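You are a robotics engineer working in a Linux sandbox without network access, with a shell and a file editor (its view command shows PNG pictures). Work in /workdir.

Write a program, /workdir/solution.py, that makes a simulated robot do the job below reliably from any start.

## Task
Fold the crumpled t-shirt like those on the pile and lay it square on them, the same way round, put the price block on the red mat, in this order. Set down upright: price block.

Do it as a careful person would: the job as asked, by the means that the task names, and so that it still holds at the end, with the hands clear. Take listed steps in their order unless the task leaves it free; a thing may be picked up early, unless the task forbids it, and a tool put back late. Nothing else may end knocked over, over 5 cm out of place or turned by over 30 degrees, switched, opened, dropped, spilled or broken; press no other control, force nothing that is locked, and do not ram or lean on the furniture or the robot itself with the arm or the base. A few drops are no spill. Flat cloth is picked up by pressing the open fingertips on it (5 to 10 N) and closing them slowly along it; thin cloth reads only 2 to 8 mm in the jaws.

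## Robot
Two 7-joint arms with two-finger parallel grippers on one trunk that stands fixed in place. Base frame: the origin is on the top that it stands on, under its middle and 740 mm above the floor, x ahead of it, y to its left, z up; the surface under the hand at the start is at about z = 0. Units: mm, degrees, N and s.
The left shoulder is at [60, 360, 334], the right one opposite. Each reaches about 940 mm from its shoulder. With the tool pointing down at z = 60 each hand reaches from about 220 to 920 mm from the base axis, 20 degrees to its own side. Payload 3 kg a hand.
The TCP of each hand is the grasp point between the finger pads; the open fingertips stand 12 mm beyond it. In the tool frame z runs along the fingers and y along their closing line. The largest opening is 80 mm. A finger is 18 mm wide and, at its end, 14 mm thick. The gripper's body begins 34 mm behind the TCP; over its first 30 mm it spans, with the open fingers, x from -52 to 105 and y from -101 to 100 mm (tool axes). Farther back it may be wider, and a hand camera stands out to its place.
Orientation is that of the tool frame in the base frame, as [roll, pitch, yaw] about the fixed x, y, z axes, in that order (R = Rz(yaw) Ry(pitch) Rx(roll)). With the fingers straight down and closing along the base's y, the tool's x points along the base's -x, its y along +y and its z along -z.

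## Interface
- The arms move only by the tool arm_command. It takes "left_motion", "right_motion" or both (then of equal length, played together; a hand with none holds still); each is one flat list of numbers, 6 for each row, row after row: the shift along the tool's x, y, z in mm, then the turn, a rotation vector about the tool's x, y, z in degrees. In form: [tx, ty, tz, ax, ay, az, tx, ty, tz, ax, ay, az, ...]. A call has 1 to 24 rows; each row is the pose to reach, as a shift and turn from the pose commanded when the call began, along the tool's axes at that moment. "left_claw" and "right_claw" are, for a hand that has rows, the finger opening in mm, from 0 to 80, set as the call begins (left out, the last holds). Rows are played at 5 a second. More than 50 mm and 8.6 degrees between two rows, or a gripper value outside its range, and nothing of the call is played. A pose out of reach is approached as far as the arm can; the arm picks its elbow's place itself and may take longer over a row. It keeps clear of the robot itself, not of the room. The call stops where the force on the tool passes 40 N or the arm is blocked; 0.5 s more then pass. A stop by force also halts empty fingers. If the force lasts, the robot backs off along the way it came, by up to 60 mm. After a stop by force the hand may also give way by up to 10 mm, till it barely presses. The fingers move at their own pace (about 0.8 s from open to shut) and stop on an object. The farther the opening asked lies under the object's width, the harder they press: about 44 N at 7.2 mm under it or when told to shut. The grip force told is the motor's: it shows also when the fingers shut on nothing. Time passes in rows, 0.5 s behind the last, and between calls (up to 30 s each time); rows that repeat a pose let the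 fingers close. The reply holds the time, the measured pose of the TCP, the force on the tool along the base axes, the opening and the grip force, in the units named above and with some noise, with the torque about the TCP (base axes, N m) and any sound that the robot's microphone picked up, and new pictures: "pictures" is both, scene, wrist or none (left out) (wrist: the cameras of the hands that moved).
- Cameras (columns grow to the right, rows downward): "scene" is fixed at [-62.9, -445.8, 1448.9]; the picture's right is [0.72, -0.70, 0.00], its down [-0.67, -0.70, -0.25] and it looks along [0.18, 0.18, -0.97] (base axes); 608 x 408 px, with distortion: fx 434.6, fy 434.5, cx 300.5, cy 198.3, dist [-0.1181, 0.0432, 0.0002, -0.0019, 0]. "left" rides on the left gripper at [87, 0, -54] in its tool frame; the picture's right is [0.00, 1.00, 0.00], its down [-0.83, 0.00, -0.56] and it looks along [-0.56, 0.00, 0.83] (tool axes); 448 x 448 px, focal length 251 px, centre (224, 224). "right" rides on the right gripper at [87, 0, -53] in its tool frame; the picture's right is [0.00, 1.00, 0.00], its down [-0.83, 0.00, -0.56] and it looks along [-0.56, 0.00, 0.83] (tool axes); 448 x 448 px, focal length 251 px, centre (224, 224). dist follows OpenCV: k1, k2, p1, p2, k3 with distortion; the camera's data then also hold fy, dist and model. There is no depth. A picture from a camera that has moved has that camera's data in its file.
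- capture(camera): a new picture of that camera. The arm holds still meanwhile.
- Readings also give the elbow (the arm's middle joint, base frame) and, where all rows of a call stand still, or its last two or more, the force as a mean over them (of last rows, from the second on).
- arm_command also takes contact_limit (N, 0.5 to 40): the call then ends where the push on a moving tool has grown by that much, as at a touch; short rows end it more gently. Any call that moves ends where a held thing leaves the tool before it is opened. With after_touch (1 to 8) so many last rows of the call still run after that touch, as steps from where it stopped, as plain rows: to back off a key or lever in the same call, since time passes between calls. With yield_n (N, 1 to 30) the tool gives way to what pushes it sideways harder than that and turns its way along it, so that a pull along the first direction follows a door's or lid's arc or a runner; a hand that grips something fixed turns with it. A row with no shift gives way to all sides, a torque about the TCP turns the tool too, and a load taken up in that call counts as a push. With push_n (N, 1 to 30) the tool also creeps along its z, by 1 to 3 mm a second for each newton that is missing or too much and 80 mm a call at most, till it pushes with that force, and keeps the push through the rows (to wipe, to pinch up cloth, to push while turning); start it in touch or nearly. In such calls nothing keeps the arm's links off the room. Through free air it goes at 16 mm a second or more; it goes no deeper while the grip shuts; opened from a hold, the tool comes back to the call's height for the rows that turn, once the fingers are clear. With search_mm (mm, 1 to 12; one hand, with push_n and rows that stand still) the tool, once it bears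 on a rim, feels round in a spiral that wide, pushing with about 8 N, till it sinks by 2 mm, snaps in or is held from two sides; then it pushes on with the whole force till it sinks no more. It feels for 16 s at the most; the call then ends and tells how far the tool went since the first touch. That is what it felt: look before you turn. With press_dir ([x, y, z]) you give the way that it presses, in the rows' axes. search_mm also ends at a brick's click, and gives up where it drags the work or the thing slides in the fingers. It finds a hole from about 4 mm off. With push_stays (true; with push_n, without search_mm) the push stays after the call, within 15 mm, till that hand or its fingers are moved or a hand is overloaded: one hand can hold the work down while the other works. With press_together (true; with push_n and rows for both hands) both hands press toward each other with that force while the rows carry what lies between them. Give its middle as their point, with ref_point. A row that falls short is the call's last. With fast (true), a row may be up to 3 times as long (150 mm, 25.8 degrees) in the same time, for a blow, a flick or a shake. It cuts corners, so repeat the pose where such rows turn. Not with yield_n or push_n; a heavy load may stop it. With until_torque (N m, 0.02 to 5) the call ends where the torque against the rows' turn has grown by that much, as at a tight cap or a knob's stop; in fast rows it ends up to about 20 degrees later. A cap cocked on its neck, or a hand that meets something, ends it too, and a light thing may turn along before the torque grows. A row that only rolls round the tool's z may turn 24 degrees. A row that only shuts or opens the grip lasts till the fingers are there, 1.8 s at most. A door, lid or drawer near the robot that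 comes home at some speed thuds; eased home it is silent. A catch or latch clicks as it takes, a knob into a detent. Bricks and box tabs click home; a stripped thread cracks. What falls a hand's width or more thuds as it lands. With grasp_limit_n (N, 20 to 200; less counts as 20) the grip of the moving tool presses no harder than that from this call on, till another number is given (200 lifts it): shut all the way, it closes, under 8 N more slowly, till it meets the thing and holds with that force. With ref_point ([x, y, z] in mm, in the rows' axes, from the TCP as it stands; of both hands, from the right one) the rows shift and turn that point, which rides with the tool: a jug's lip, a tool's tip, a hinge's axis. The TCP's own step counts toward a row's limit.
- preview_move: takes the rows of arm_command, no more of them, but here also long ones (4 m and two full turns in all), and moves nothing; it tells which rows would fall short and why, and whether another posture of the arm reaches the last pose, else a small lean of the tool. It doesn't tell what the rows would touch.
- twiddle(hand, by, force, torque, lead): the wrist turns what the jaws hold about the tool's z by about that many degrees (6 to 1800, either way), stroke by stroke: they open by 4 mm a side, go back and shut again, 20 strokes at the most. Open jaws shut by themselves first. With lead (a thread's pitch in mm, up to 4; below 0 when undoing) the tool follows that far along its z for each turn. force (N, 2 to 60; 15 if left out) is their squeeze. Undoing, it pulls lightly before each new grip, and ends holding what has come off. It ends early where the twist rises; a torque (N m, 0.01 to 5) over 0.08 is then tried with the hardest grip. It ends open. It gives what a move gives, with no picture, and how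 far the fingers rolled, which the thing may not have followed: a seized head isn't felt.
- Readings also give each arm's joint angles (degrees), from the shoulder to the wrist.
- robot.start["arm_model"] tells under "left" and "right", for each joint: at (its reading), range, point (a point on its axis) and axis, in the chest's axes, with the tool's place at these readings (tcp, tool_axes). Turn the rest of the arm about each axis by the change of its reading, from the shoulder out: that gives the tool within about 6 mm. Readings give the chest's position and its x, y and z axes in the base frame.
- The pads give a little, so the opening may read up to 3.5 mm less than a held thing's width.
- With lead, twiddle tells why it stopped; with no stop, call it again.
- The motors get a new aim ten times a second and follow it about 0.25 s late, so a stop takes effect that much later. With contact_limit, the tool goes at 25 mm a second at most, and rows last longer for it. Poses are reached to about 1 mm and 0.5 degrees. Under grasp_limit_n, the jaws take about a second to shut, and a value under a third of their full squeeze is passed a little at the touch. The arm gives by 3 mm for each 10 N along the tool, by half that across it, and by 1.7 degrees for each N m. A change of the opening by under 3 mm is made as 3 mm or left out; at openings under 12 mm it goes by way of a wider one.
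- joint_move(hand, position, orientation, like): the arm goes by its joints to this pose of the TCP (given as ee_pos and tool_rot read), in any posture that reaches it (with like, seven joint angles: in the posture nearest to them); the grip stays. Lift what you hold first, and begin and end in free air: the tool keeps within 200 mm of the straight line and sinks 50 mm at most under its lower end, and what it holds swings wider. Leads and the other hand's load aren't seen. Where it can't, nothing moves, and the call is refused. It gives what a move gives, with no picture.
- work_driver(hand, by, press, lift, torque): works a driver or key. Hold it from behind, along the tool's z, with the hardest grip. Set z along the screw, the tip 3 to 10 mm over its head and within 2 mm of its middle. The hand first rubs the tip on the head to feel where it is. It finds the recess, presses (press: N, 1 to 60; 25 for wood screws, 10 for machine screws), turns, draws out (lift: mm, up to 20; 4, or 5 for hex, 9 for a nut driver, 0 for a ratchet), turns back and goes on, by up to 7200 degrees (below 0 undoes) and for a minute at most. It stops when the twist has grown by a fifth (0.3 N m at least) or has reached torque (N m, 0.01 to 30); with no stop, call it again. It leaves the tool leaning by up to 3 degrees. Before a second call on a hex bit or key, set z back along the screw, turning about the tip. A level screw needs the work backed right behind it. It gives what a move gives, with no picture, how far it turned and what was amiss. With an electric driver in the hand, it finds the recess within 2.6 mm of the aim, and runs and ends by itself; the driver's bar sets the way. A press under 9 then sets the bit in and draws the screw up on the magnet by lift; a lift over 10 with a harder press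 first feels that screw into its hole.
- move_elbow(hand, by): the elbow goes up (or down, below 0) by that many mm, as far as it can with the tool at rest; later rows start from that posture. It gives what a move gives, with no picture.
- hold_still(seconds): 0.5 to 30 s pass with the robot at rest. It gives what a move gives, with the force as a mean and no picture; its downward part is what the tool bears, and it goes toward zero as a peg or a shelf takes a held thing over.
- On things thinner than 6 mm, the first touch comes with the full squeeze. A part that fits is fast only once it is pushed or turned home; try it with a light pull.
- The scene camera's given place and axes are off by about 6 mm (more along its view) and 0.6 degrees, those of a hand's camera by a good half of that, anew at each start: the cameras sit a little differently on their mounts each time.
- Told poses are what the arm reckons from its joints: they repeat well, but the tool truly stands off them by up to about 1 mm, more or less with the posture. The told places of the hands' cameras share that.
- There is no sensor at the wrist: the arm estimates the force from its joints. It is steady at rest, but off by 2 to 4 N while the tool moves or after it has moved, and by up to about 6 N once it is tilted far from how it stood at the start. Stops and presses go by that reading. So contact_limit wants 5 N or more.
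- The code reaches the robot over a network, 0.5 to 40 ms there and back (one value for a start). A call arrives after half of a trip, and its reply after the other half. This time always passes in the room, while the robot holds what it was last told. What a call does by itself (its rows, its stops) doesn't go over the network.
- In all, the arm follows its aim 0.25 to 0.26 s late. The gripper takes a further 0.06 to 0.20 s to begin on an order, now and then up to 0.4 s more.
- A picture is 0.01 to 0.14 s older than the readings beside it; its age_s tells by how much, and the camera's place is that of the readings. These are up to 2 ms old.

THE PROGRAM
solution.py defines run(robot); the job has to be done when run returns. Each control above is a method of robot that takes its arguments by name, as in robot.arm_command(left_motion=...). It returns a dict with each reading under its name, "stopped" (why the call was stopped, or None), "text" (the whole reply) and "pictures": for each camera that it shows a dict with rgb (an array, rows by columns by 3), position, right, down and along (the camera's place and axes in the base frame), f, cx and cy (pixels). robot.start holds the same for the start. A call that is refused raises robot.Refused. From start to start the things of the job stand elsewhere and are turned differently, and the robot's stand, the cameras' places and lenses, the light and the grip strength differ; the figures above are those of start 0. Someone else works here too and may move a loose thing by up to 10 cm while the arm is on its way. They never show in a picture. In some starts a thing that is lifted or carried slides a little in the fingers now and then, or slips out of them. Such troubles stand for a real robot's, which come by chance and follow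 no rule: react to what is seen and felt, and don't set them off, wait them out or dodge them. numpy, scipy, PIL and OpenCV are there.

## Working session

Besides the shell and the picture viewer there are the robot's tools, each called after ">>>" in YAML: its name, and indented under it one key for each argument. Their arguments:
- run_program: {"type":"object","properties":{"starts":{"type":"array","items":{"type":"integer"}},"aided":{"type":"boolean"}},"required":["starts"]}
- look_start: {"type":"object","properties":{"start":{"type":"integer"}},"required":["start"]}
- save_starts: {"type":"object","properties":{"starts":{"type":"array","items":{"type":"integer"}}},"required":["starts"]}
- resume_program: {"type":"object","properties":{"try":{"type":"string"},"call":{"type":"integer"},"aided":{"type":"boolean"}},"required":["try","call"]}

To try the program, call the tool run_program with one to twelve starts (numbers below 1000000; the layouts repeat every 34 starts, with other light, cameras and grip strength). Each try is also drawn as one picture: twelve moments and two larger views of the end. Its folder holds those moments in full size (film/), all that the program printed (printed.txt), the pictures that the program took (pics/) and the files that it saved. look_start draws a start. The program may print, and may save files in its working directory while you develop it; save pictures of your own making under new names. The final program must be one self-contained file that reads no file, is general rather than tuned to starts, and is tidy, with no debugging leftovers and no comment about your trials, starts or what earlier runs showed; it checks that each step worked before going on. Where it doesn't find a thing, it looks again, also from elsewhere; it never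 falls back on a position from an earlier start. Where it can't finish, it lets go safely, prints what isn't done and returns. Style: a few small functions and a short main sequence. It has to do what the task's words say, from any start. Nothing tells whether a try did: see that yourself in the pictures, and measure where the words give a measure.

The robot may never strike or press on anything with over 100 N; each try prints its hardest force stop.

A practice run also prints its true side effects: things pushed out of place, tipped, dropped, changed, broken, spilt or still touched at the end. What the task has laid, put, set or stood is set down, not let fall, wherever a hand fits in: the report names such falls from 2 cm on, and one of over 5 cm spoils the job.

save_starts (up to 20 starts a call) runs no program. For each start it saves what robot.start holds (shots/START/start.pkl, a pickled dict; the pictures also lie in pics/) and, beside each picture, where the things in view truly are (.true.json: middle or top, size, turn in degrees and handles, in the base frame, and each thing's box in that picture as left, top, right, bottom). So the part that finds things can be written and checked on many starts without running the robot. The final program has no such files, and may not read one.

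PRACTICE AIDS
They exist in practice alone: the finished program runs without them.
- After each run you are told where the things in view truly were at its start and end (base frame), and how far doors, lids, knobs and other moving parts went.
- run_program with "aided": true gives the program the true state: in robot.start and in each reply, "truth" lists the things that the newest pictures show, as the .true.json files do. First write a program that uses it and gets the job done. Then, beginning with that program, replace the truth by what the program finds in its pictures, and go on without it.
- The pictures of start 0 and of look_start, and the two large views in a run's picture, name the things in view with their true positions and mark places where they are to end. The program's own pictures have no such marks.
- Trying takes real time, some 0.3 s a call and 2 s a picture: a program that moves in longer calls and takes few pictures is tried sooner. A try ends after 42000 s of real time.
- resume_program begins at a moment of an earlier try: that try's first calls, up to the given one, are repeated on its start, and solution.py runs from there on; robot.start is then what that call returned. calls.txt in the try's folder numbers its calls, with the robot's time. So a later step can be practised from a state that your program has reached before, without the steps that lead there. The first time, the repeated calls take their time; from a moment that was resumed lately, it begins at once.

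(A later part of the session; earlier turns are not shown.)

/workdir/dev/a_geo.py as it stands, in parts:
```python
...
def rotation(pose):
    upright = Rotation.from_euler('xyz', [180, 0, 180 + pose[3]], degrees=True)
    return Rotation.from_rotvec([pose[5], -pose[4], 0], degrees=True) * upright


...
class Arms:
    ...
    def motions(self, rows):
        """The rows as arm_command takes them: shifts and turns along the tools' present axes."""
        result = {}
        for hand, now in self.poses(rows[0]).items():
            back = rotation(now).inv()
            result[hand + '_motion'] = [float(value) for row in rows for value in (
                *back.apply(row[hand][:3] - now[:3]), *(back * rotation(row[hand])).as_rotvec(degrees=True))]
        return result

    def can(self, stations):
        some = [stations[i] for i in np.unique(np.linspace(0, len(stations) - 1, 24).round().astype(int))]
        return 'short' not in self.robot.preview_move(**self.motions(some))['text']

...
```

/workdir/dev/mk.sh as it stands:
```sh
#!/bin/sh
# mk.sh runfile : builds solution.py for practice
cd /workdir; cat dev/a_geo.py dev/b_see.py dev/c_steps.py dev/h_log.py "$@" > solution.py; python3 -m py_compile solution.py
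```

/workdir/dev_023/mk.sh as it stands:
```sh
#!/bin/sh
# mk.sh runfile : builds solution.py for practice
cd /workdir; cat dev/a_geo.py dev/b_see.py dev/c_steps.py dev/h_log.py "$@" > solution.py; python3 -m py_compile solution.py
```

```bash
cd /workdir && sed -n 1,420p dev/c_steps.py
```

```text
# ---------------------------------------------------------------- looking round

def nearer(place):
    return 'left' if place[1] > 0 else 'right'


def look(arms, centre, apart=150, z=400):
    """A picture from each hand of the table round `centre`."""
    arms.travel(leaned({h: np.r_[centre + [0, apart * SIDE[h]], z, -90 * SIDE[h], 0, 8 * SIDE[h]] for h in HANDS}))
    arms.lift_elbows()
    return arms.shots()


def overhead(arms, centre, z=290, hand=None, sides=(-40, 40)):
    """Pictures from side by side, straight above `centre`, by the nearer hand."""
    hand = hand or nearer(centre)
    out = heading(way(heading(centre - SHOULDER[hand])) + way(heading(centre - POLE)))
    pictures = []
    for side in sides:
        xy = Frame(centre, out).at(34, side)
        arms.travel(leaned({hand: np.r_[xy, z, wrist_turn(hand, xy, out), -16 * way(out)]}))
        pictures += arms.shots([hand])
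    return pictures


def survey(arms, attempt=0):
    """A coarse plan of all the table. Each further attempt sees it from other places."""
    ahead = (0, 70, -70)[attempt % 3]
    arms.travel({hand: rest(hand) + [ahead, 0, 0, 0, 0, 0] for hand in HANDS})
    return Plan(arms.shots() + look(arms, np.array([330 + ahead, 0]), 230, 450), (300, 0), (400, 920), cell=4, z=20)


class Folded(Frame):
    """A folded shirt: a frame at its middle that faces its collar, its length, width and the height of its top."""

    def __init__(self, plan, mask, top):
        frame, *size = box(plan.xy[mask])
        marks = plan.xy[mask & plan.printed()]
        if len(marks) * plan.cell ** 2 < 500:
            raise Failed('no print shows on the folded shirt')
        quarter = round(wrap(heading(frame.origin - marks.mean(axis=0)) - frame.angle) / 90)
        super().__init__(frame.origin, wrap(frame.angle + 90 * quarter))
        self.length, self.width = np.roll(size, quarter)
        self.top = top

    def gap(self, points):
        """How far the points are from the shirt."""
        return norm(np.maximum(abs(self.of(points)) - np.array([self.length, self.width]) / 2, 0), axis=-1)


def measure_folded(arms, centre, hand=None):
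    """Measure the folded shirt near `centre`, from right above it."""
    for _ in range(3):
        pictures = overhead(arms, centre, 330, hand)
        plan = Plan(pictures, centre, 230, z=40)
        top = np.median(plan.heights(110)[plan.nearest(plan.cloth(), centre, 15000)])
        plan = Plan(pictures, centre, 230, z=top - 8)
        shirt = Folded(plan, plan.nearest(plan.cloth(), centre, 15000), top)
        if norm(shirt.origin - centre) < 45:
            break
        centre = shirt.origin
    log('folded', show(shirt))
    return shirt


class Site:
    """The pile, the middle of the heap, the table's front edge and the bench, which is the place to fold at."""

    def __init__(self, arms):
        for attempt in range(3):
            plan = survey(arms, attempt)
            blobs = plan.blobs(plan.cloth(), 15000)
            if len(blobs) > 1:
                break
        else:
            raise Failed('the pile and the shirt are not both in sight')
        blobs.sort(key=lambda blob: -(blob & plan.printed()).sum() * (blob.sum() / np.prod(box(plan.xy[blob])[1:])) ** 4)
        self.front = front_edge(plan.pictures[2:])
        self.heap = plan.xy[max(blobs[1:], key=np.sum)].mean(axis=0)
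        self.pile = measure_folded(arms, plan.xy[blobs[0]].mean(axis=0))
        self.blocks = [plan.xy[blob].mean(axis=0) for blob in self.sighted(plan, WOOD, BLOCK)[:1]]
        self.bench = min(BENCHES, key=lambda bench: (abs(bench.of(self.pile.origin)[1]) < 280 or bench.origin[0] > self.front,
                                                     abs(wrap(bench.angle - self.pile.angle)) < 90))
        log('site', self.front, self.heap.round(), show(self.bench), np.round(self.blocks).tolist(), {h: m.round(1).tolist() for h, m in arms.mounts.items()})

    def sighted(self, plan, colour, size):
        """The patches on the table that may be a thing of this colour and size, those nearest to the pile first."""
        gap, area = self.pile.gap(plan.xy), size[0] * size[1]
        blobs = plan.blobs(plan.colour(*colour) & (gap > 12) & (plan.xy[..., 0] < self.front + 10), area / 4)
        return sorted((blob for blob in blobs if blob.sum() * plan.cell ** 2 < 4 * area), key=lambda blob: gap[blob].mean())


def outline(arms, site):
    """The points of the table that the shirt covers."""
    middle = site.bench.at(200)
    plan = Plan(look(arms, middle), middle, 380)
    return plan.xy[plan.nearest(plan.cloth() & (site.pile.gap(plan.xy) > 25), middle, 15000)]


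# ---------------------------------------------------------------- handling cloth

def point(xy, z, closing, tilt=0):
    return np.r_[xy, z, closing, tilt]


def pinch(arms, station, width, shift=(0, 0)):
    """Press the open fingertips on the cloth and close them; the hands move by `shift` meanwhile."""
    hands = list(station)
    arms.travel(over(station), claw=width)
    arms.lift_elbows(hands)
    arms.move([leaned({h: raised(pose, 35) for h, pose in station.items()}), {h: raised(pose, 8) for h, pose in station.items()}, station])
    arms.play([station] * int(max(pose[2] for pose in station.values()) / 4), push_n=8)
    shut = {h: pose + np.r_[shift, 0, 0, 0, 0] for h, pose in arms.poses(hands).items()}
    for eased in (0, 3, 3):
        shut = {h: raised(pose, eased) for h, pose in shut.items()}
        if arms.play(divided([arms.poses(hands), shut], 12) + [shut] * 2, claw=0):
            break
    check_hold(arms, hands)


def check_hold(arms, hands):
    if not all(1.2 < arms.opening(hand) < 40 for hand in hands):
        raise Failed('the cloth is not in the jaws')


def release(arms, hands, slack, wipe=()):
    """Loosen the jaws by `slack`, draw them along the stations `wipe` so that the cloth slides out, and take them away."""
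    way_out = [arms.poses(hands), *wipe]
    clear = {hand: raised(pose, 25) for hand, pose in way_out[-1].items()}
    arms.play(way_out[:1] * 3 + divided(way_out + [clear], 15), claw=[slack + 2 * arms.opening(hand) for hand in way_out[0]])
    arms.play([clear] * 2 + divided([clear, over(clear, 80)], 35), claw=80)


def lead(arms, tracks, width, step, slack, wipe=0):
    """Pinch the cloth at the tracks' first points, take it along them and let go before their last `wipe` points."""
    stations = arms.plan(tracks)
    held = len(stations) - wipe
    pinch(arms, stations[0], width, way(tracks[0][0][3]) * width / 2)
    arms.move(stations[1:held], step)
    check_hold(arms, stations[0])
    release(arms, stations[0], slack, stations[held:])


def turn_over(start, end, inward, heights, apex):
    """A track that takes an edge from `start` over to `end`."""
    return [point(start + (end - start) * (1 - np.cos(np.pi * k)) / 2, np.interp(k, (0, 1), heights) + apex * np.sin(np.pi * k), inward)
            for k in np.linspace(0, 1, 7)[1:]]


def until(done, step, arms, site, points, *more):
    """Do a step on the shirt, look at it, and do the step again while its outline is not as it should be."""
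    for _ in range(3):
        try:
            step(arms, site, points, *more)
        except Failed as failure:
            log('FAILED', step.__name__, failure)
            arms.let_go()
        points = outline(arms, site)
        if done(site, points, *more):
            return points
        log('NOT DONE', step.__name__)
    raise Failed('the step "%s" does not come out right' % step.__name__.replace('_', ' '))


# ---------------------------------------------------------------- spreading the shirt

# Places to fold at: each frame stands at the hem's middle and faces the collar.
BENCHES = [Frame((595, 0), 180), Frame((58, 0), 0), Frame((205, -290), 30), Frame((205, 290), -30)]


def heap_lobes(arms, place):
    """The heap's middle and the tips of what sticks out of it, the large and flat ones first."""
    for _ in range(3):
        plan = Plan(overhead(arms, place), place, 230, z=10)
        heap = plan.nearest(plan.cloth(), place, 12000)
        place, last = plan.xy[heap].mean(axis=0), place
        if norm(place - last) < 45:
            break
    heights = plan.heights()
    lobes = sorted(plan.lobes(heap), key=lambda lobe: -lobe[0].sum() / (max(np.median(heights[lobe[0]]), 15) + 10))
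    log('lobes', place.round(), [(tip.round().tolist(), int(part.sum() * 4), float(np.median(heights[part]))) for part, tip in lobes])
    if len(lobes) < 2:
        raise Failed('no cuffs show on the heap')
    return place, lobes


def bring_heap(arms, site):
    """Slide the heap to the bench, its collar toward the hem's place. Returns where the left and right cuff then are."""
    heap, lobes = heap_lobes(arms, site.heap)
    collar, *cuffs = [tip for _, tip in sorted(lobes[:3], key=lambda lobe: -lobe[0].sum())]
    if len(cuffs) < 2:
        raise Failed('the cuffs do not both show')
    now = Frame(np.mean(cuffs, axis=0), heading(cuffs[0] - cuffs[1]) - 90)
    now = Frame(now.origin, now.angle + 180 * (now.of(collar)[0] > 0))
    goal = Frame(site.bench.at(250), now.angle + wrap(site.bench.angle - now.angle))
    stations = arms.plan([[point(heap, 30, now.angle), point(heap, 36, now.angle), point(goal.at(*now.of(heap)), 36, goal.angle)]])
    arms.travel(over(stations[0]), claw=80)
    arms.move(stations[:1], 30)
    arms.jaws(stations[0], 0)
    check_hold(arms, stations[0])
    arms.move(stations[1:])
    release(arms, stations[0], 80)
    site.heap = goal.at(*now.of(heap))
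    return [goal.at(0, side * norm(cuffs[0] - cuffs[1]) / 2) for side in (1, -1)]


def open_out(arms, site, points, cuffs):
    """Hang the shirt by its cuffs, pull it wide and lay it down hem first."""
    bench = site.bench
    if np.ptp(bench.of(points)[:, 1]) < 330:
        tips = [tip for _, tip in heap_lobes(arms, points.mean(axis=0))[1]]
        left, right = (min(tips, key=lambda tip: norm(tip - cuff)) for cuff in cuffs)
    else:
        left, right = (points[np.argsort(-side * bench.of(points)[:, 1])[:60]].mean(axis=0) for side in (1, -1))
    if norm(left - right) < 140:
        raise Failed('the cuffs do not both show')
    angle = bench.angle + wrap(heading(left - right) - 90 - bench.angle)
    hang = [(170, 420, 200), (125, 330, 235), (140, 305, 235), (180, 265, 235), (310, 110, 235), (315, 60, 200)]
    stations = arms.plan([[point(cuff + 4 * side * way(angle + 90), z, angle) for z in (20, 150)]
                          + [point(bench.at(s, side * t), z, bench.angle) for s, z, t in hang] for cuff, side in ((left, 1), (right, -1))])
    hands = list(stations[0])
    pinch(arms, stations[0], 60)
    arms.move(stations[1:4])
    outward = {h: np.r_[side * way(bench.angle + 90), 0, 0, 0, 0] for h, side in zip(hands, (1, -1))}
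    arms.play([{h: pose + outward[h] * by for h, pose in stations[3].items()} for by in range(10, 61, 10)], contact_limit=7)
    check_hold(arms, hands)
    slack = norm(np.subtract(*(arms.pose(hand)[:2] for hand in hands))) / 2 - 235 - 12
    arms.move([leaned({h: pose + outward[h] * slack for h, pose in station.items()}) for station in stations[3:]])
    release(arms, hands, 54)


def hem_shows(site, points, *_):
    hem, width, fill = hem_frame(points, site.bench.angle, 80)
    log('hem', show(hem), round(width), round(fill, 3))
    return width > 1.5 * site.pile.width and fill > 0.85


def lay_flat(arms, site, points):
    """Hang the shirt by its hem and lay it down collar first, its hem at the bench's origin."""
    bench = site.bench
    hem, width, _ = hem_frame(points, bench.angle, 80)
    lay = [(470, 430), (435, 402), (330, 330), (90, 90), (45, 48), (25, 26)]
    tracks = []
    for t in (width / 2 - 18, 18 - width / 2):
        grip = edge(hem.of(points), 1, t, -1) + 27
        tracks.append([point(hem.at(s, t), z, hem.angle) for s, z in ((grip - 20, 20), (grip, 250), (grip, 460))]
                      + [point(bench.at(s, t), z, bench.angle) for s, z in lay])
    stations = arms.plan(tracks)
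    for pose in [pose for station in stations[-2:] for pose in station.values()]:
        pose[2] += 0.45 * norm(pose[4:])
    pinch(arms, stations[0], 40, 20 * way(hem.angle))
    arms.move(stations[1:4])
    arms.move(stations[3:])
    check_hold(arms, stations[0])
    release(arms, stations[0], 30)


def lies_flat(site, points):
    hem, width, fill = hem_frame(points, site.bench.angle, 200)
    log('flat', show(hem), round(width), round(fill, 3), hem.of(points)[:, 0].max().round())
    return width > 1.6 * site.pile.width and fill > 0.95 and hem.of(points)[:, 0].max() > 1.8 * site.pile.length


def spread_shirt(arms, site):
    """Get from the heap to the shirt lying flat, face down, on the bench. Returns its outline."""
    cuffs = retried(arms, bring_heap, site)
    points = until(hem_shows, open_out, arms, site, np.array([site.heap]), cuffs)
    return until(lies_flat, lay_flat, arms, site, points)


# ---------------------------------------------------------------- folding

def flap_grips(site, points, hem, side, line):
    """Where the hem and the sleeve on one side still reach out beyond the line t = `line`, as (s, t) of the edge."""
    st = hem.of(points[points[:, 0] < site.front])
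    sleeve = max(range(230, int(st[:, 0].max()) - 40, 6), key=lambda s: side * edge(st, 0, s, side, 14) + 0.05 * s)
    return [(s, edge(st, 0, s, side)) for s in (42, sleeve) if side * (edge(st, 0, s, side) - line) > 32]


def fold_side(arms, site, points, hem, side, line):
    """Fold one side of the shirt in, about the line t = `line` of the hem's frame."""
    inward, tracks = hem.angle - 90 * side, []
    for s, t in flap_grips(site, points, hem, side, line):
        grip = t - 24 * side
        start, end = hem.at(s, grip), hem.at(s, 2 * line - grip + 12 * side)
        log('  grip', s, round(grip), round(line))
        tracks.append([point(hem.at(s, grip + 18 * side), 21, inward)]
                      + turn_over(start, end, inward, (18, 28), 0.75 * abs(grip - line)))
    lead(arms, tracks, 36, 30, slack=24)


def side_is_in(*args):
    return not flap_grips(*args)


def fold_half(arms, site, points):
    """Fold the collar end over, so that the shoulders come to lie on the hem."""
    hem, width, fill = hem_frame(points, site.bench.angle, 300)
    st, inward, tracks = hem.of(points), hem.angle + 180, []
    room = max(0, 190 - norm(hem.origin - POLE))
    shoulders = np.array([edge(st, 0, st[:, 0].max() - 56, side) - 15 * side for side in (1, -1)])
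    for t, landing in zip(shoulders, shoulders - shoulders.mean() + [3, -3]):
        top = edge(st, 1, t, 1)
        flap = max(38, hem.at(top, t)[0] + 26 - site.front)
        start, end = hem.at(room + top - flap, t), hem.at(room + flap - 10, landing)
        log('strip', show(hem), round(width), round(fill, 3), st[:, 0].max().round(), round(top), round(flap), round(t))
        tracks.append([point(hem.at(top - flap + 25, t), 21, inward, 3), point(start, 24, inward)]
                      + turn_over(start, end, inward, (24, 34), 135) + [point(end + (flap - 6) * way(inward), 42, inward, 22)])
    lead(arms, tracks, 50, 35, slack=12, wipe=1)


def is_halved(site, points):
    return box(points)[1] < 1.3 * site.pile.length


def fold_shirt(arms, site, points):
    """Fold both sides of the flat shirt in and then fold it in half. Returns the folded shirt."""
    half = site.pile.width / 2 - 7
    for side in (1, -1):
        hem, width, _ = hem_frame(points, site.bench.angle, 200)
        points = until(side_is_in, fold_side, arms, site, points, hem, side, half if side > 0 else width / 2 - 7 - 2 * half)
    return until(is_halved, fold_half, arms, site, points).mean(axis=0)


# ---------------------------------------------------------------- stacking

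def towed(packet, pile, normal, turn, passing):
    """The shirt's frames on a way to the pile, its edge `normal` leading, that comes in `turn` degrees off square."""
    approach = pile.angle + normal + turn
    corners = [packet.origin, *passing, pile.origin - 230 * way(approach), pile.origin]
    line = np.vstack([corners[0]] + [np.linspace(a, b, int(norm(b - a) / 10) + 2)[1:] for a, b in zip(corners, corners[1:])])
    line = ndimage.uniform_filter1d(np.pad(line, ((6, 6), (0, 0)), 'reflect', reflect_type='odd'), 13, axis=0)[6:-6]
    frames, skews = [Frame(packet.origin, packet.angle)], []
    for last, place in zip(line, line[1:]):
        angle, to_go = frames[-1].angle, len(line) - len(frames)
        skew = wrap(heading(place - last) - normal - angle)
        if to_go > 23:
            angle += np.clip(0.15 * skew, -5, 5)
        else:
            angle += wrap(pile.angle - angle) * 2 / to_go * (24 - to_go) / (47 - to_go)
        frames.append(Frame(place, angle))
        skews.append(abs(skew))
    return frames, np.array(skews)


def tow_way(packet, site):
    """The best way to draw the folded shirt onto the pile: the leading edge, its frames, and the first that meets the pile."""
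    pile, options = site.pile, []
    rim = np.array([p for p in product(np.linspace(-0.5, 0.5, 5), repeat=2) if max(map(abs, p)) == 0.5]) * [packet.length, packet.width]
    passings = [[]] + [[np.array([x, SHOULDER[nearer(pile.origin)][1]])] for x in (270, 310, 350)]
    for normal, turn, passing in product((90, -90), range(-90, 91, 10), passings):
        frames, skews = towed(packet, pile, normal, turn, passing)
        rims = np.array([frame.origin + rim @ frame.axes for frame in frames])
        free = min((norm(rims - centre, axis=2) - radius).min() for centre, radius in FEET + [(place, 35) for place in site.blocks])
        too_far = max(frame.origin[0] for frame in frames[5:]) - min(site.front - 90, 540)
        cost = 4 * max(0, 20 - free) + 2 * max(0, too_far) + 0.5 * abs(turn) + 0.5 * len(frames) + 0.001 * (skews ** 2).sum()
        options.append((cost, normal, frames, np.flatnonzero(pile.gap(rims).min(axis=1) < 1)[0], (turn, passing, round(free), round(cost))))
    best = min(options, key=lambda option: option[0])
    log('tow', best[1], best[4], round(wrap(best[2][best[3]].angle - pile.angle)))
    return best[1:4]


def stack(arms, site, place):
    """Pinch one side of the folded shirt, slide it along the table and draw it up onto the pile."""
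    pile = site.pile = measure_folded(arms, site.pile.origin)
    packet = measure_folded(arms, place, nearer(pile.origin))
    normal, frames, on_pile = tow_way(packet, site)
    out = way(normal)
    grip = (packet.width / 2 - 36) * out
    track = [point(packet.at(*grip + 30 * out), 22, packet.angle + normal + 180, 8)]
    for i in range(2, len(frames) - 2, 3):
        z = np.interp(i, [on_pile - 13, on_pile - 2, len(frames) - 12, len(frames)], [32, pile.top + 72, pile.top + 85, pile.top + 55])
        track.append(point(frames[i].at(*grip), z, frames[i].angle + normal + 180))
    inward = frames[-1].angle + normal + 180 + 0.1 * (frames[-1].angle - frames[on_pile].angle)
    track += [point(pile.at(*grip + by * out), pile.top + z, inward) for by, z in ((0, 50), (18, 27), (40, 30))]
    lead(arms, [track], 60, 35, slack=18, wipe=1)


def check_stack(arms, site):
    pile, whole = site.pile, measure_folded(arms, site.pile.origin)
    if whole.top < pile.top + 10 or whole.length > pile.length + 35 or whole.width > pile.width + 35:
        raise Failed('the shirt does not lie square on the pile')


# ---------------------------------------------------------------- the block

def find(arms, site, colour, size, place=None):
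    """A frame along the thing of this colour and size, seen from right above. It is first looked for at `place`."""
    for attempt in range(4):
        places = [place]
        if place is None or attempt:
            plan = survey(arms, attempt)
            places = [plan.xy[blob].mean(axis=0) for blob in site.sighted(plan, colour, size)[:2]]
        for place in places:
            for _ in range(3):
                plan = Plan(overhead(arms, place, 240, sides=[0]), place, 170, cell=1, z=size[2])
                found = [box(plan.xy[blob]) for blob in site.sighted(plan, colour, size)]
                log('  find', size, place.round(), [(show(f), round(a), round(b)) for f, a, b in found])
                if not found:
                    break
                frame, length, width = min(found, key=lambda one: norm(np.subtract(one[1:], size[:2])))
                if norm(frame.origin - place) < 25 and abs(np.subtract((length, width), size[:2])).max() < 14:
                    return frame
                place = frame.origin
    raise Failed('the %s is not in sight' % ('block' if size == BLOCK else 'mat'))


def body_gap(pose, pile):
    """How far the gripper's body stays from the pile with the folded shirt on it."""
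    corners = np.array([(x, y, -34) for x in (-45, 0, 45) for y in (-101, -50, 0, 50, 101)] + [(105, y, -34) for y in (-25, 25)])
    places = pose[:3] + rotation(pose).apply(corners)
    return np.hypot(pile.gap(places[:, :2]), np.maximum(places[:, 2] - pile.top - 25, 0)).min()


def block_way(arms, site, block, mat):
    """The hand and its poses to take the block and to set it on the mat, leaning alike so that the block stays upright."""
    hand, options = nearer(mat.origin), []
    for quarter, lean, turn, shift in product(range(4), (0, 12, 22, 30, 38, 46), range(0, 360, 15), (-14, 0, 14)):
```

```bash
cd /workdir && sed -n 420,480p dev/c_steps.py; cat dev/main.py dev/h_log.py dev/r5.py dev/kin.py; cat tmp/looks.py; cat tmp/p1.py; nproc; free -g | head -2
```

```text
    for quarter, lean, turn, shift in product(range(4), (0, 12, 22, 30, 38, 46), range(0, 360, 15), (-14, 0, 14)):
        take, put = (np.r_[xy, z, wrist_turn(hand, xy, yaw)] for xy, z, yaw in (
            (block.origin, 25, block.angle + 90 * quarter), (mat.at(shift), 25 + MAT[2], mat.angle + turn)))
        poses = [np.r_[pose, -lean * way(pose[3])] for pose in np.linspace(take, put, 7)]
        reach = min(norm(pose[:2] - LEVER * pose[4:] - SHOULDER[hand]) for pose in poses)
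        if reach > 280 and max(abs(twist(hand, pose)) for pose in poses) < 150:
            free = min(body_gap(raised(pose, 16 * (0 < i < 6)), site.pile) for i, pose in enumerate(poses))
            cost = (2 * max(0, 315 - reach) + 5 * max(0, 22 - free) + 0.015 * lean ** 2 + 25 * (quarter % 2) + 0.4 * abs(shift)
                    + 0.08 * abs(put[3] - take[3]) + 15 * abs(way(turn + 90 * quarter)[1]))
            options.append((cost, poses, (quarter, lean, turn, shift, round(reach), round(free))))
    for cost, poses, why in sorted(options, key=lambda option: option[0])[:40]:
        stations = [{hand: pose} for pose in poses]
        if arms.route({hand: backed(poses[0], 80)}, stations + [over(stations[-1])]):
            log('block way', round(cost), why)
            return hand, poses
    arms.untangle()
    raise Failed('the arm cannot take the block to the mat')


def backed(pose, by):
    """The pose drawn back along the fingers."""
    return pose - np.r_[rotation(pose).apply([0, 0, by]), 0, 0, 0]


def move_block(arms, site):
    """Take the block, carry it just above the table, set it down on the mat and see that it stands there."""
    mat, block = find(arms, site, RED, MAT), find(arms, site, WOOD, BLOCK, *site.blocks)
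    hand, poses = block_way(arms, site, block, mat)
    arms.travel({hand: backed(poses[0], 80)}, claw=80)
    plan = Plan(arms.shots([hand]), block.origin, 70, cell=1, z=BLOCK[2] * 0.7)
    seen = plan.xy[plan.nearest(plan.colour(*WOOD), block.origin, 900)].mean(axis=0)
    log('hover', block.of(seen).round())
    if norm(seen - block.origin) > 16:
        raise Failed('the block has been moved')
    arms.move([{hand: poses[0]}], 20, contact_limit=10)
    arms.jaws([hand], 0, grasp_limit_n=30)
    if arms.opening(hand) < BLOCK[1] - 8:
        raise Failed('the block is not in the jaws')
    arms.move([{hand: raised(pose, 16)} for pose in poses], 25)
    arms.play(divided([arms.poses([hand]), {hand: raised(poses[-1], -1)}], 4), contact_limit=7)
    arms.jaws([hand], 80)
    arms.move([{hand: backed(poses[-1], 60)}, over({hand: poses[-1]}, 130)], 30)
    offset = mat.of(find(arms, site, WOOD, BLOCK, mat.origin).origin)
    log('on mat', offset.round())
    if abs(offset[0]) > 26 or abs(offset[1]) > 18:
        raise Failed('the block does not stand on the mat')


def retried(arms, step, *args):
    """Do a step; where it fails, let go and begin it anew."""
    for last in (False, False, False, True):
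        try:
            return step(arms, *args)
        except Failed as failure:
            log('FAILED', step.__name__, failure)
            if last:
                raise
            arms.let_go()


def run(robot):
    robot = Spy(robot)
    arms = Arms(robot)
    to_do = ['fold the shirt', 'lay it square on the pile', 'put the price block on the red mat']
    try:
        site = Site(arms)
        place = fold_shirt(arms, site, spread_shirt(arms, site))
        del to_do[0]
        stack(arms, site, place)
        check_stack(arms, site)
        del to_do[0]
        retried(arms, move_block, site)
        print('Done.')
    except (Failed, robot.Refused) as failure:
        print('Stopped, because %s. Not done: %s.' % (failure, '; '.join(to_do)))
        arms.let_go()
    with suppress(Failed, robot.Refused):
        arms.travel({})


# ---------------------------------------------------------------- harness
import time, pickle, json
LOG = open('log.txt', 'w')
def log(*a): print(*a, file=LOG, flush=True)
MOUNTS = {h: [0, 0, 0] for h in HANDS}
class Spy:
    def __init__(s, robot):
        s.r = robot; s.start = robot.start; s.Refused = robot.Refused; s.t0 = time.time(); s.n = 0; s.truth = {}
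        s.note(robot.start)
        if 'left_ee_pos' not in s.start: s.start = s.hold_still(seconds=0.5)
        if s.start['time_s'] > 1:
            s.start = dict(s.start, pictures={h: h for h in HANDS}); globals()['mount_error'] = lambda h: np.array(MOUNTS[h], float)
    def note(s, rep):
        for t in rep.get('truth') or []:
            s.truth[t['name'] + (str(int(t['centre'][2] > 20)) if 'folded' in t['name'] else '')] = t
    def __getattr__(s, name):
        def call(**kw):
            rep = getattr(s.r, name)(**kw); s.n += 1; s.note(rep)
            if name == 'preview_move':
                if 'short' in rep['text']: log(s.n, 'preview', rep['text'][:200].replace('\n', ' | '))
            elif name == 'capture':
                t = [t for t in rep.get('truth') or [] if t['name'] == 'yellow t-shirt']
                log(s.n, 'shot', kw['camera'], [(np.array(k['own_corners']).astype(int).tolist(), k['neck'], k['lies_open'], k['top_z']) for k in t])
            else:
                rows = max([len(v) // 6 for k, v in kw.items() if 'motion' in k] + [0])
                log(s.n, name[:3], rows, ','.join(k for k in kw if 'motion' not in k and 'claw' not in k), 't=%.1f' % rep['time_s'], 'real=%.0f' % (time.time() - s.t0), (rep.get('stopped') or '')[:70],
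                    *['%s(%d %d %d) F%d o%s j%d,%d,%d' % (h[0], *np.round(rep[h + '_ee_pos']), round(rep[h + '_contact_force'][2]), rep[h + '_opening'], *rep[h + '_joint angles'][2:5]) for h in HANDS])
                extra = [l for l in rep['text'].split('\n') if not l.startswith(('left_', 'right_', 'chest', 'time_s', 'stopped', 'left joints', 'right joints', 'stops so far'))]
                if extra and name != 'move_elbow': log('    ', str(extra)[:300])
            return rep
        return call
def true_sleeves(t):
    z = lambda p: complex(p[0], p[1])
    a, b = z(t['own_corners'][2]), z(t['own_corners'][3]); A, B = complex(137, -206), complex(145, -22)
    return [np.array([w.real, w.imag]) for w in (a + (w - A) * (b - a) / (B - A) for w in (complex(120, -8), complex(128, -212)))]
def show(f): return '%s %.1f' % (f.origin.round(), f.angle) + (' %.0fx%.0f top %.0f' % (f.length, f.width, f.top) if hasattr(f, 'top') else '')
def run(robot):
    robot = Spy(robot); arms = Arms(robot)
    site = Site(arms)
    heap_lobes(arms, site.heap)
    retried(arms, move_block, site)
    arms.travel({})
import numpy as np
from scipy.spatial.transform import Rotation as Rot

class Chain:
    def __init__(s, start, hand):
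        m = start['arm_model'][hand]
        o = np.array(start['chest position'], float)
        s.at = np.radians(m['at']); s.lo, s.hi = np.radians(m['range']).T
        s.point = np.array(m['point']) + o
        s.axis = np.array(m['axis']); s.axis /= np.linalg.norm(s.axis, axis=1)[:, None]
        s.tcp = np.array(m['tcp']) + o
        s.tool = Rot.from_matrix(np.array(m['tool_axes']).T).as_matrix()
        s.K = [np.cross(np.eye(3), a) for a in s.axis]
    def fk(s, q):
        R = np.eye(3); t = np.zeros(3); pts = []; axs = []
        for i in range(7):
            pts.append(R @ s.point[i] + t); axs.append(R @ s.axis[i])
            d = q[i] - s.at[i]
            Q = np.eye(3) + np.sin(d) * s.K[i] + (1 - np.cos(d)) * s.K[i] @ s.K[i]
            t = t + R @ (s.point[i] - Q @ s.point[i]); R = R @ Q
        return R @ s.tcp + t, R @ s.tool, np.array(pts), np.array(axs)
    def ik(s, p, rot, q0=None):
        Rt = rot.as_matrix(); best = None
        d = np.array(p) - s.point[0]; head = np.arctan2(d[1], d[0]) * s.axis[0][2]
        seeds = [q0] if q0 is not None else [np.array([head, 0.2, 0, 1.9, 0, 1.0, a]) for a in (-2.6, -0.8, 1.0)]
        for q in seeds:
            q = np.array(q, float)
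            for it in range(60):
                x, R, pts, axs = s.fk(q)
                e = np.r_[(p - x) / 300, Rot.from_matrix(Rt @ R.T).as_rotvec()]
                J = np.vstack([np.cross(axs, x - pts).T / 300, axs.T])
                Ji = J.T @ np.linalg.inv(J @ J.T + 2e-3 * np.eye(6))
                pull = np.zeros(7); pull[2] = -0.3 * q[2] * (it < 45)
                dq = Ji @ e + (np.eye(7) - Ji @ J) @ pull
                q = np.clip(q + dq * min(1, 0.4 / (np.abs(dq).max() + 1e-9)), s.lo + 0.05, s.hi - 0.05)
            err = np.linalg.norm(e) * 300
            if best is None or err < best[0] - 0.5: best = (err, q)
        return best
# looks.py run... : every pair of pictures laid flat
exec(open('tmp/t1.py').read().split("if __name__")[0])
ims=[]; skip=int(sys.argv[1]); K=float(sys.argv[2])
for r in sys.argv[3:]:
    fs=[f for f in sorted(glob.glob(f'runs/{r}/pics/*.png')) if '/000_' not in f and 'scene' not in f]
    for a,b in list(zip(fs[::2],fs[1::2]))[skip:]:
        P=[load(a),load(b)]; two=a[-8:]!=b[-8:]
        c=np.mean([p['position'][:2] for p in P],0)
        if not two: c=c+35*way(heading(P[0]['down']))
        half=290 if two else 190
        pl=Plan(P,c,half,cell=half/150/K,z=4 if two else 30); im=show(pl)
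        for x in range(-100,800,100):
            for y in range(-900,1000,100): cv2.circle(im,px(pl,(x,y)),1,(0,0,255),-1)
        cv2.putText(im,'%s %s (%d,%d)'%(r[:3]+r[9:],a.split('/')[-1][:3],*c),(4,14),0,.45,(255,255,255),1); ims.append(im)
sheet(ims,1920)
# p1.py z K run picA picB [run picA picB ...] : pair laid flat
exec(open('tmp/t1.py').read().split("if __name__")[0])
z=float(sys.argv[1]); K=float(sys.argv[2]); ims=[]; A=sys.argv[3:]
for r,a,b in zip(A[::3],A[1::3],A[2::3]):
    P=[load(glob.glob(f'runs/{r}/pics/{int(k):03d}_*.png')[0]) for k in (a,b)]
    c=np.mean([p['position'][:2] for p in P],0)+35*way(heading(P[0]['down']))
    pl=Plan(P,c,170,cell=1/K,z=z); im=show(pl)
    for x in range(-100,800,50):
        for y in range(-900,1000,50): cv2.circle(im,px(pl,(x,y)),1+(x%100==0 and y%100==0),(0,0,255),-1)
    cv2.putText(im,'%s %s (%d,%d)'%(r,a,*c),(4,14),0,.45,(255,255,255),1); ims.append(im)
sheet(ims,1920)
2
               total        used        free      shared  buff/cache   available
Mem:               3           0           3           0           0           3
```

```bash
cd /workdir && ls runs | tail -15; sed -n 1,200p runs/028_start0/log.txt | cut -c1-260 | sed -n 18,50p; cat tmp/t1.py | head -30; cat dev/model.py | cut -c1-900
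```

```text
025_start14
026_start14
027_start14
028_start0
028_start12
028_start18
028_start19
028_start2
028_start20
028_start22
028_start27
028_start3
028_start32
028_start33
028_start9
21 arm 4  t=22.0 real=62  l(330 640 480) F1 o80.0 j-30,132,-35 r(217 -14 291) F2 o80.0 j46,142,28
22 shot right [([[136, -63, 2], [184, -141, 2], [220, -160, 1], [139, 4, 1]], [303.0, -62.0, 2.0], 0.2, 73.0)]
lobes [198. -66.] [([309.0, -68.0], 1656, 30.0), ([101.0, -9.0], 752, 15.0), ([226.0, -169.0], 636, 22.5)]
24 arm 20  t=27.2 real=74  l(330 641 480) F0 o80.0 j-30,132,-35 r(331 -641 478) F1 o80.0 j-23,133,-28
25 shot left [([[136, -63, 2], [184, -141, 2], [220, -160, 1], [139, 4, 1]], [303.0, -62.0, 2.0], 0.2, 73.0)]
26 shot right [([[136, -63, 2], [184, -141, 2], [220, -160, 1], [139, 4, 1]], [303.0, -62.0, 2.0], 0.2, 73.0)]
28 arm 12  t=30.4 real=82  l(331 230 450) F2 o80.0 j5,140,-3 r(332 -229 448) F2 o80.0 j14,140,2
29 mov 0 hand,by t=31.2 real=84  l(331 230 450) F2 o80.0 j5,140,-3 r(332 -229 448) F2 o80.0 j14,140,2
30 mov 0 hand,by t=32.2 real=86  l(332 230 450) F1 o80.0 j5,140,-3 r(332 -229 448) F1 o80.0 j7,140,-2
31 shot left [([[136, -63, 2], [184, -141, 2], [220, -160, 1], [139, 4, 1]], [303.0, -62.0, 2.0], 0.2, 73.0)]
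32 shot right [([[136, -63, 2], [184, -141, 2], [220, -160, 1], [139, 4, 1]], [303.0, -62.0, 2.0], 0.2, 73.0)]
33 preview right hand would fall short: row 4 (row 4: joint 2, 7 at its end (1 is at the shoulder); short by 52.0 mm and 97.0 degrees; another posture of the arm reaches the last pose)
34 preview right hand would fall short: row 2, 3, 4, 5, 6 (row 2: joint 2, 7 at its end (1 is at the shoulder); short by 4.0 mm and 7.0 degrees; another posture of the arm reaches the last pose)
35 mov 0 hand,by t=33.3 real=94  l(332 230 450) F1 o80.0 j5,140,-3 r(332 -230 448) F1 o80.0 j7,140,-2
37 arm 12  t=37.0 real=101  l(332 639 480) F2 o80.0 j-30,132,-35 r(332 -230 448) F1 o80.0 j7,140,-2
38 mov 0 hand,by t=37.8 real=103  l(332 639 480) F2 o80.0 j-30,132,-35 r(332 -230 448) F1 o80.0 j7,140,-2
40 arm 12  t=41.5 real=111  l(332 639 480) F3 o80.0 j-30,132,-35 r(332 -640 479) F0 o80.0 j-29,132,-34
41 mov 0 hand,by t=42.9 real=114  l(331 639 480) F2 o80.0 j-12,134,-20 r(332 -640 479) F2 o80.0 j-29,132,-34
43 arm 4  t=45.0 real=118  l(329 641 480) F2 o80.0 j-12,134,-20 r(332 -640 479) F2 o80.0 j-29,132,-34
44 mov 0 hand,by t=46.5 real=120  l(329 641 480) F2 o80.0 j-12,134,-20 r(332 -639 479) F1 o80.0 j-5,134,-15
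46 arm 4  t=47.9 real=124  l(329 641 480) F2 o80.0 j-12,134,-20 r(330 -640 480) F0 o80.0 j-5,134,-16
47 joi 0 hand,position,like,orientation t=49.2 real=126  l(330 640 480) F1 o80.0 j2,135,-9 r(330 -640 480) F0 o80.0 j-5,134,-16
48 joi 0 hand,position,like,orientation t=50.9 real=130  l(330 640 480) F1 o80.0 j2,135,-9 r(330 -640 480) F0 o80.0 j2,135,-10
49 preview right hand would fall short: row 4 (row 4: joint 2, 7 at its end (1 is at the shoulder); short by 42.0 mm and 104.0 degrees; another posture of the arm reaches the last pose)
50 preview right hand would fall short: row 2, 3, 4, 5, 6 (row 2: joint 2, 7 at its end (1 is at the shoulder); short by 3.0 mm and 8.0 degrees; another posture of the arm reaches the last pose)
51 mov 0 hand,by t=51.8 real=136  l(330 640 480) F1 o80.0 j2,135,-9 r(330 -640 480) F-1 o80.0 j2,135,-10
53 arm 4  t=53.1 real=139  l(330 640 480) F1 o80.0 j2,135,-9 r(330 -640 480) F-1 o80.0 j2,135,-10
54 mov 0 hand,by t=54.0 real=141  l(330 640 480) F1 o80.0 j2,135,-9 r(330 -640 480) F-1 o80.0 j2,135,-10
56 arm 4  t=55.3 real=145  l(330 640 480) F1 o80.0 j2,135,-9 r(329 -641 480) F1 o80.0 j2,134,-9
57 mov 0 hand,by t=56.1 real=147  l(330 640 480) F0 o80.0 j2,135,-9 r(329 -641 480) F1 o80.0 j2,134,-9
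59 arm 4  t=57.5 real=150  l(330 640 481) F1 o80.0 j3,135,-9 r(329 -641 480) F1 o80.0 j2,134,-9
60 mov 0 hand,by t=58.3 real=152  l(330 640 481) F1 o80.0 j3,135,-9 r(329 -641 480) F1 o80.0 j2,134,-9
62 arm 4  t=59.6 real=155  l(330 640 481) F1 o80.0 j3,134,-9 r(331 -640 480) F1 o80.0 j2,135,-10
import sys,json,glob
exec(open('dev/a_geo.py').read()); exec(open('dev/b_see.py').read())
def load(f):
    p=json.load(open(f[:-4]+'.json')); p={k:np.array(v) if isinstance(v,list) else v for k,v in p.items()}
    p['rgb']=cv2.imread(f)[:,:,::-1]; return p
def show(pl,mask=None,k=1):
    im=np.clip(pl.rgb*255,0,255).astype(np.uint8)[:,:,::-1].copy()
    if mask is not None: im[mask&~ndimage.binary_erosion(mask)]=(255,0,0)
    return cv2.resize(im[::-1,::-1],None,fx=k,fy=k,interpolation=cv2.INTER_CUBIC)
def px(pl,p,k=1): return (int(((pl.xy[-1,-1,1]-p[1])/pl.cell+.5)*k),int(((pl.xy[-1,-1,0]-p[0])/pl.cell+.5)*k))
def sheet(ims,W=1900,name='tmp/v.jpg'):
    rows=[[]];w=0
    for im in ims:
        if w+im.shape[1]>W and rows[-1]: rows.append([]);w=0
        rows[-1].append(im);w+=im.shape[1]
    rows=[np.hstack([np.pad(i,((0,max(j.shape[0] for j in r)-i.shape[0]),(0,0),(0,0))) for i in r]) for r in rows];W=max(r.shape[1] for r in rows)
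    cv2.imwrite(name,np.vstack([np.pad(r,((0,0),(0,W-r.shape[1]),(0,0))) for r in rows]),[1,88])
if __name__=='__main__':
  import time
  for f,d in (('011_start13/pics/021_left',80),('011_start14/pics/021_left',80),('011_start19/pics/021_left',80),('009_start14/pics/062_left',230),('009_start14/pics/079_left',230)):
    t=time.time(); pl=Plan([load('runs/'+f+'.png')],(400,0),350); m=pl.blobs(pl.cloth(),5000)[0]
    fr,w,fill=hem_frame(pl.xy[m],180,d,2); print(fr.origin.round(),fr.angle,round(w),round(fill,3),round(time.time()-t,2))
MODEL = {'arm_model': {'left': {'at': [37.41, 21.08, 6.04, 88.77, -2.31, 70.25, 43.85], 'range': [[-164.0, 164.0], [-99.0, 99.0], [-164.0, 164.0], [6.0, 174.0], [-164.0, 164.0], [-33.0, 179.0], [-209.0, 119.0]], 'point': [[60.0, 360.0, 0.0], [60.0, 360.0, 0.0], [150.3, 291.0, 294.9], [205.8, 237.6, 265.4], [489.0, -29.6, 213.4], [489.0, -29.6, 213.4], [552.5, -90.5, 106.4]], 'axis': [[0.0, 0.0, -1.0], [0.6075, 0.7943, 0.0], [-0.2856, 0.2184, -0.9331], [0.6821, 0.7303, -0.0378], [-0.6792, 0.6518, 0.3375], [0.6925, 0.7215, 0.0001], [-0.0004, 0.0001, 1.0]], 'slides': [False, False, False, False, False, False, False], 'tcp': [552.5, -90.6, 6.4], 'tool_axes': [[-1.0, -0.0005, -0.0004], [-0.0005, 1.0, -0.0001], [0.0004, -0.0001, -1.0]]}, 'right': {'at': [-85.72, -21.71, -2.93, 142.86, -1.26, 58.79, -87.83], 'range': [[-164.0, 164.0], [-99.0, 99.0], [-164.0, 164.0], [6.0, 174.0], [-164.0, 164.0
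```

```bash
cd /workdir && python3 - <<'E'
s=open('dev/a_geo.py').read()
old=s[s.index("            back = rotation(now).inv()"):s.index("        return result\n\n    def can")]
new='''            back = rotation(now).inv()
            shifts = back.apply([row[hand][:3] - now[:3] for row in rows])
            turns = np.array([(back * rotation(row[hand])).as_rotvec(degrees=True) for row in rows])
            for last, turn in zip(turns, turns[1:]):
                if norm(turn - last) > 180:
                    turn -= 360 * turn / norm(turn)
            result[hand + '_motion'] = np.hstack([shifts, turns]).ravel().tolist()
'''
open('dev/a_geo.py','w').write(s.replace(old,new))
E
dev/mk.sh dev/main.py
```

```text
(no output)
```

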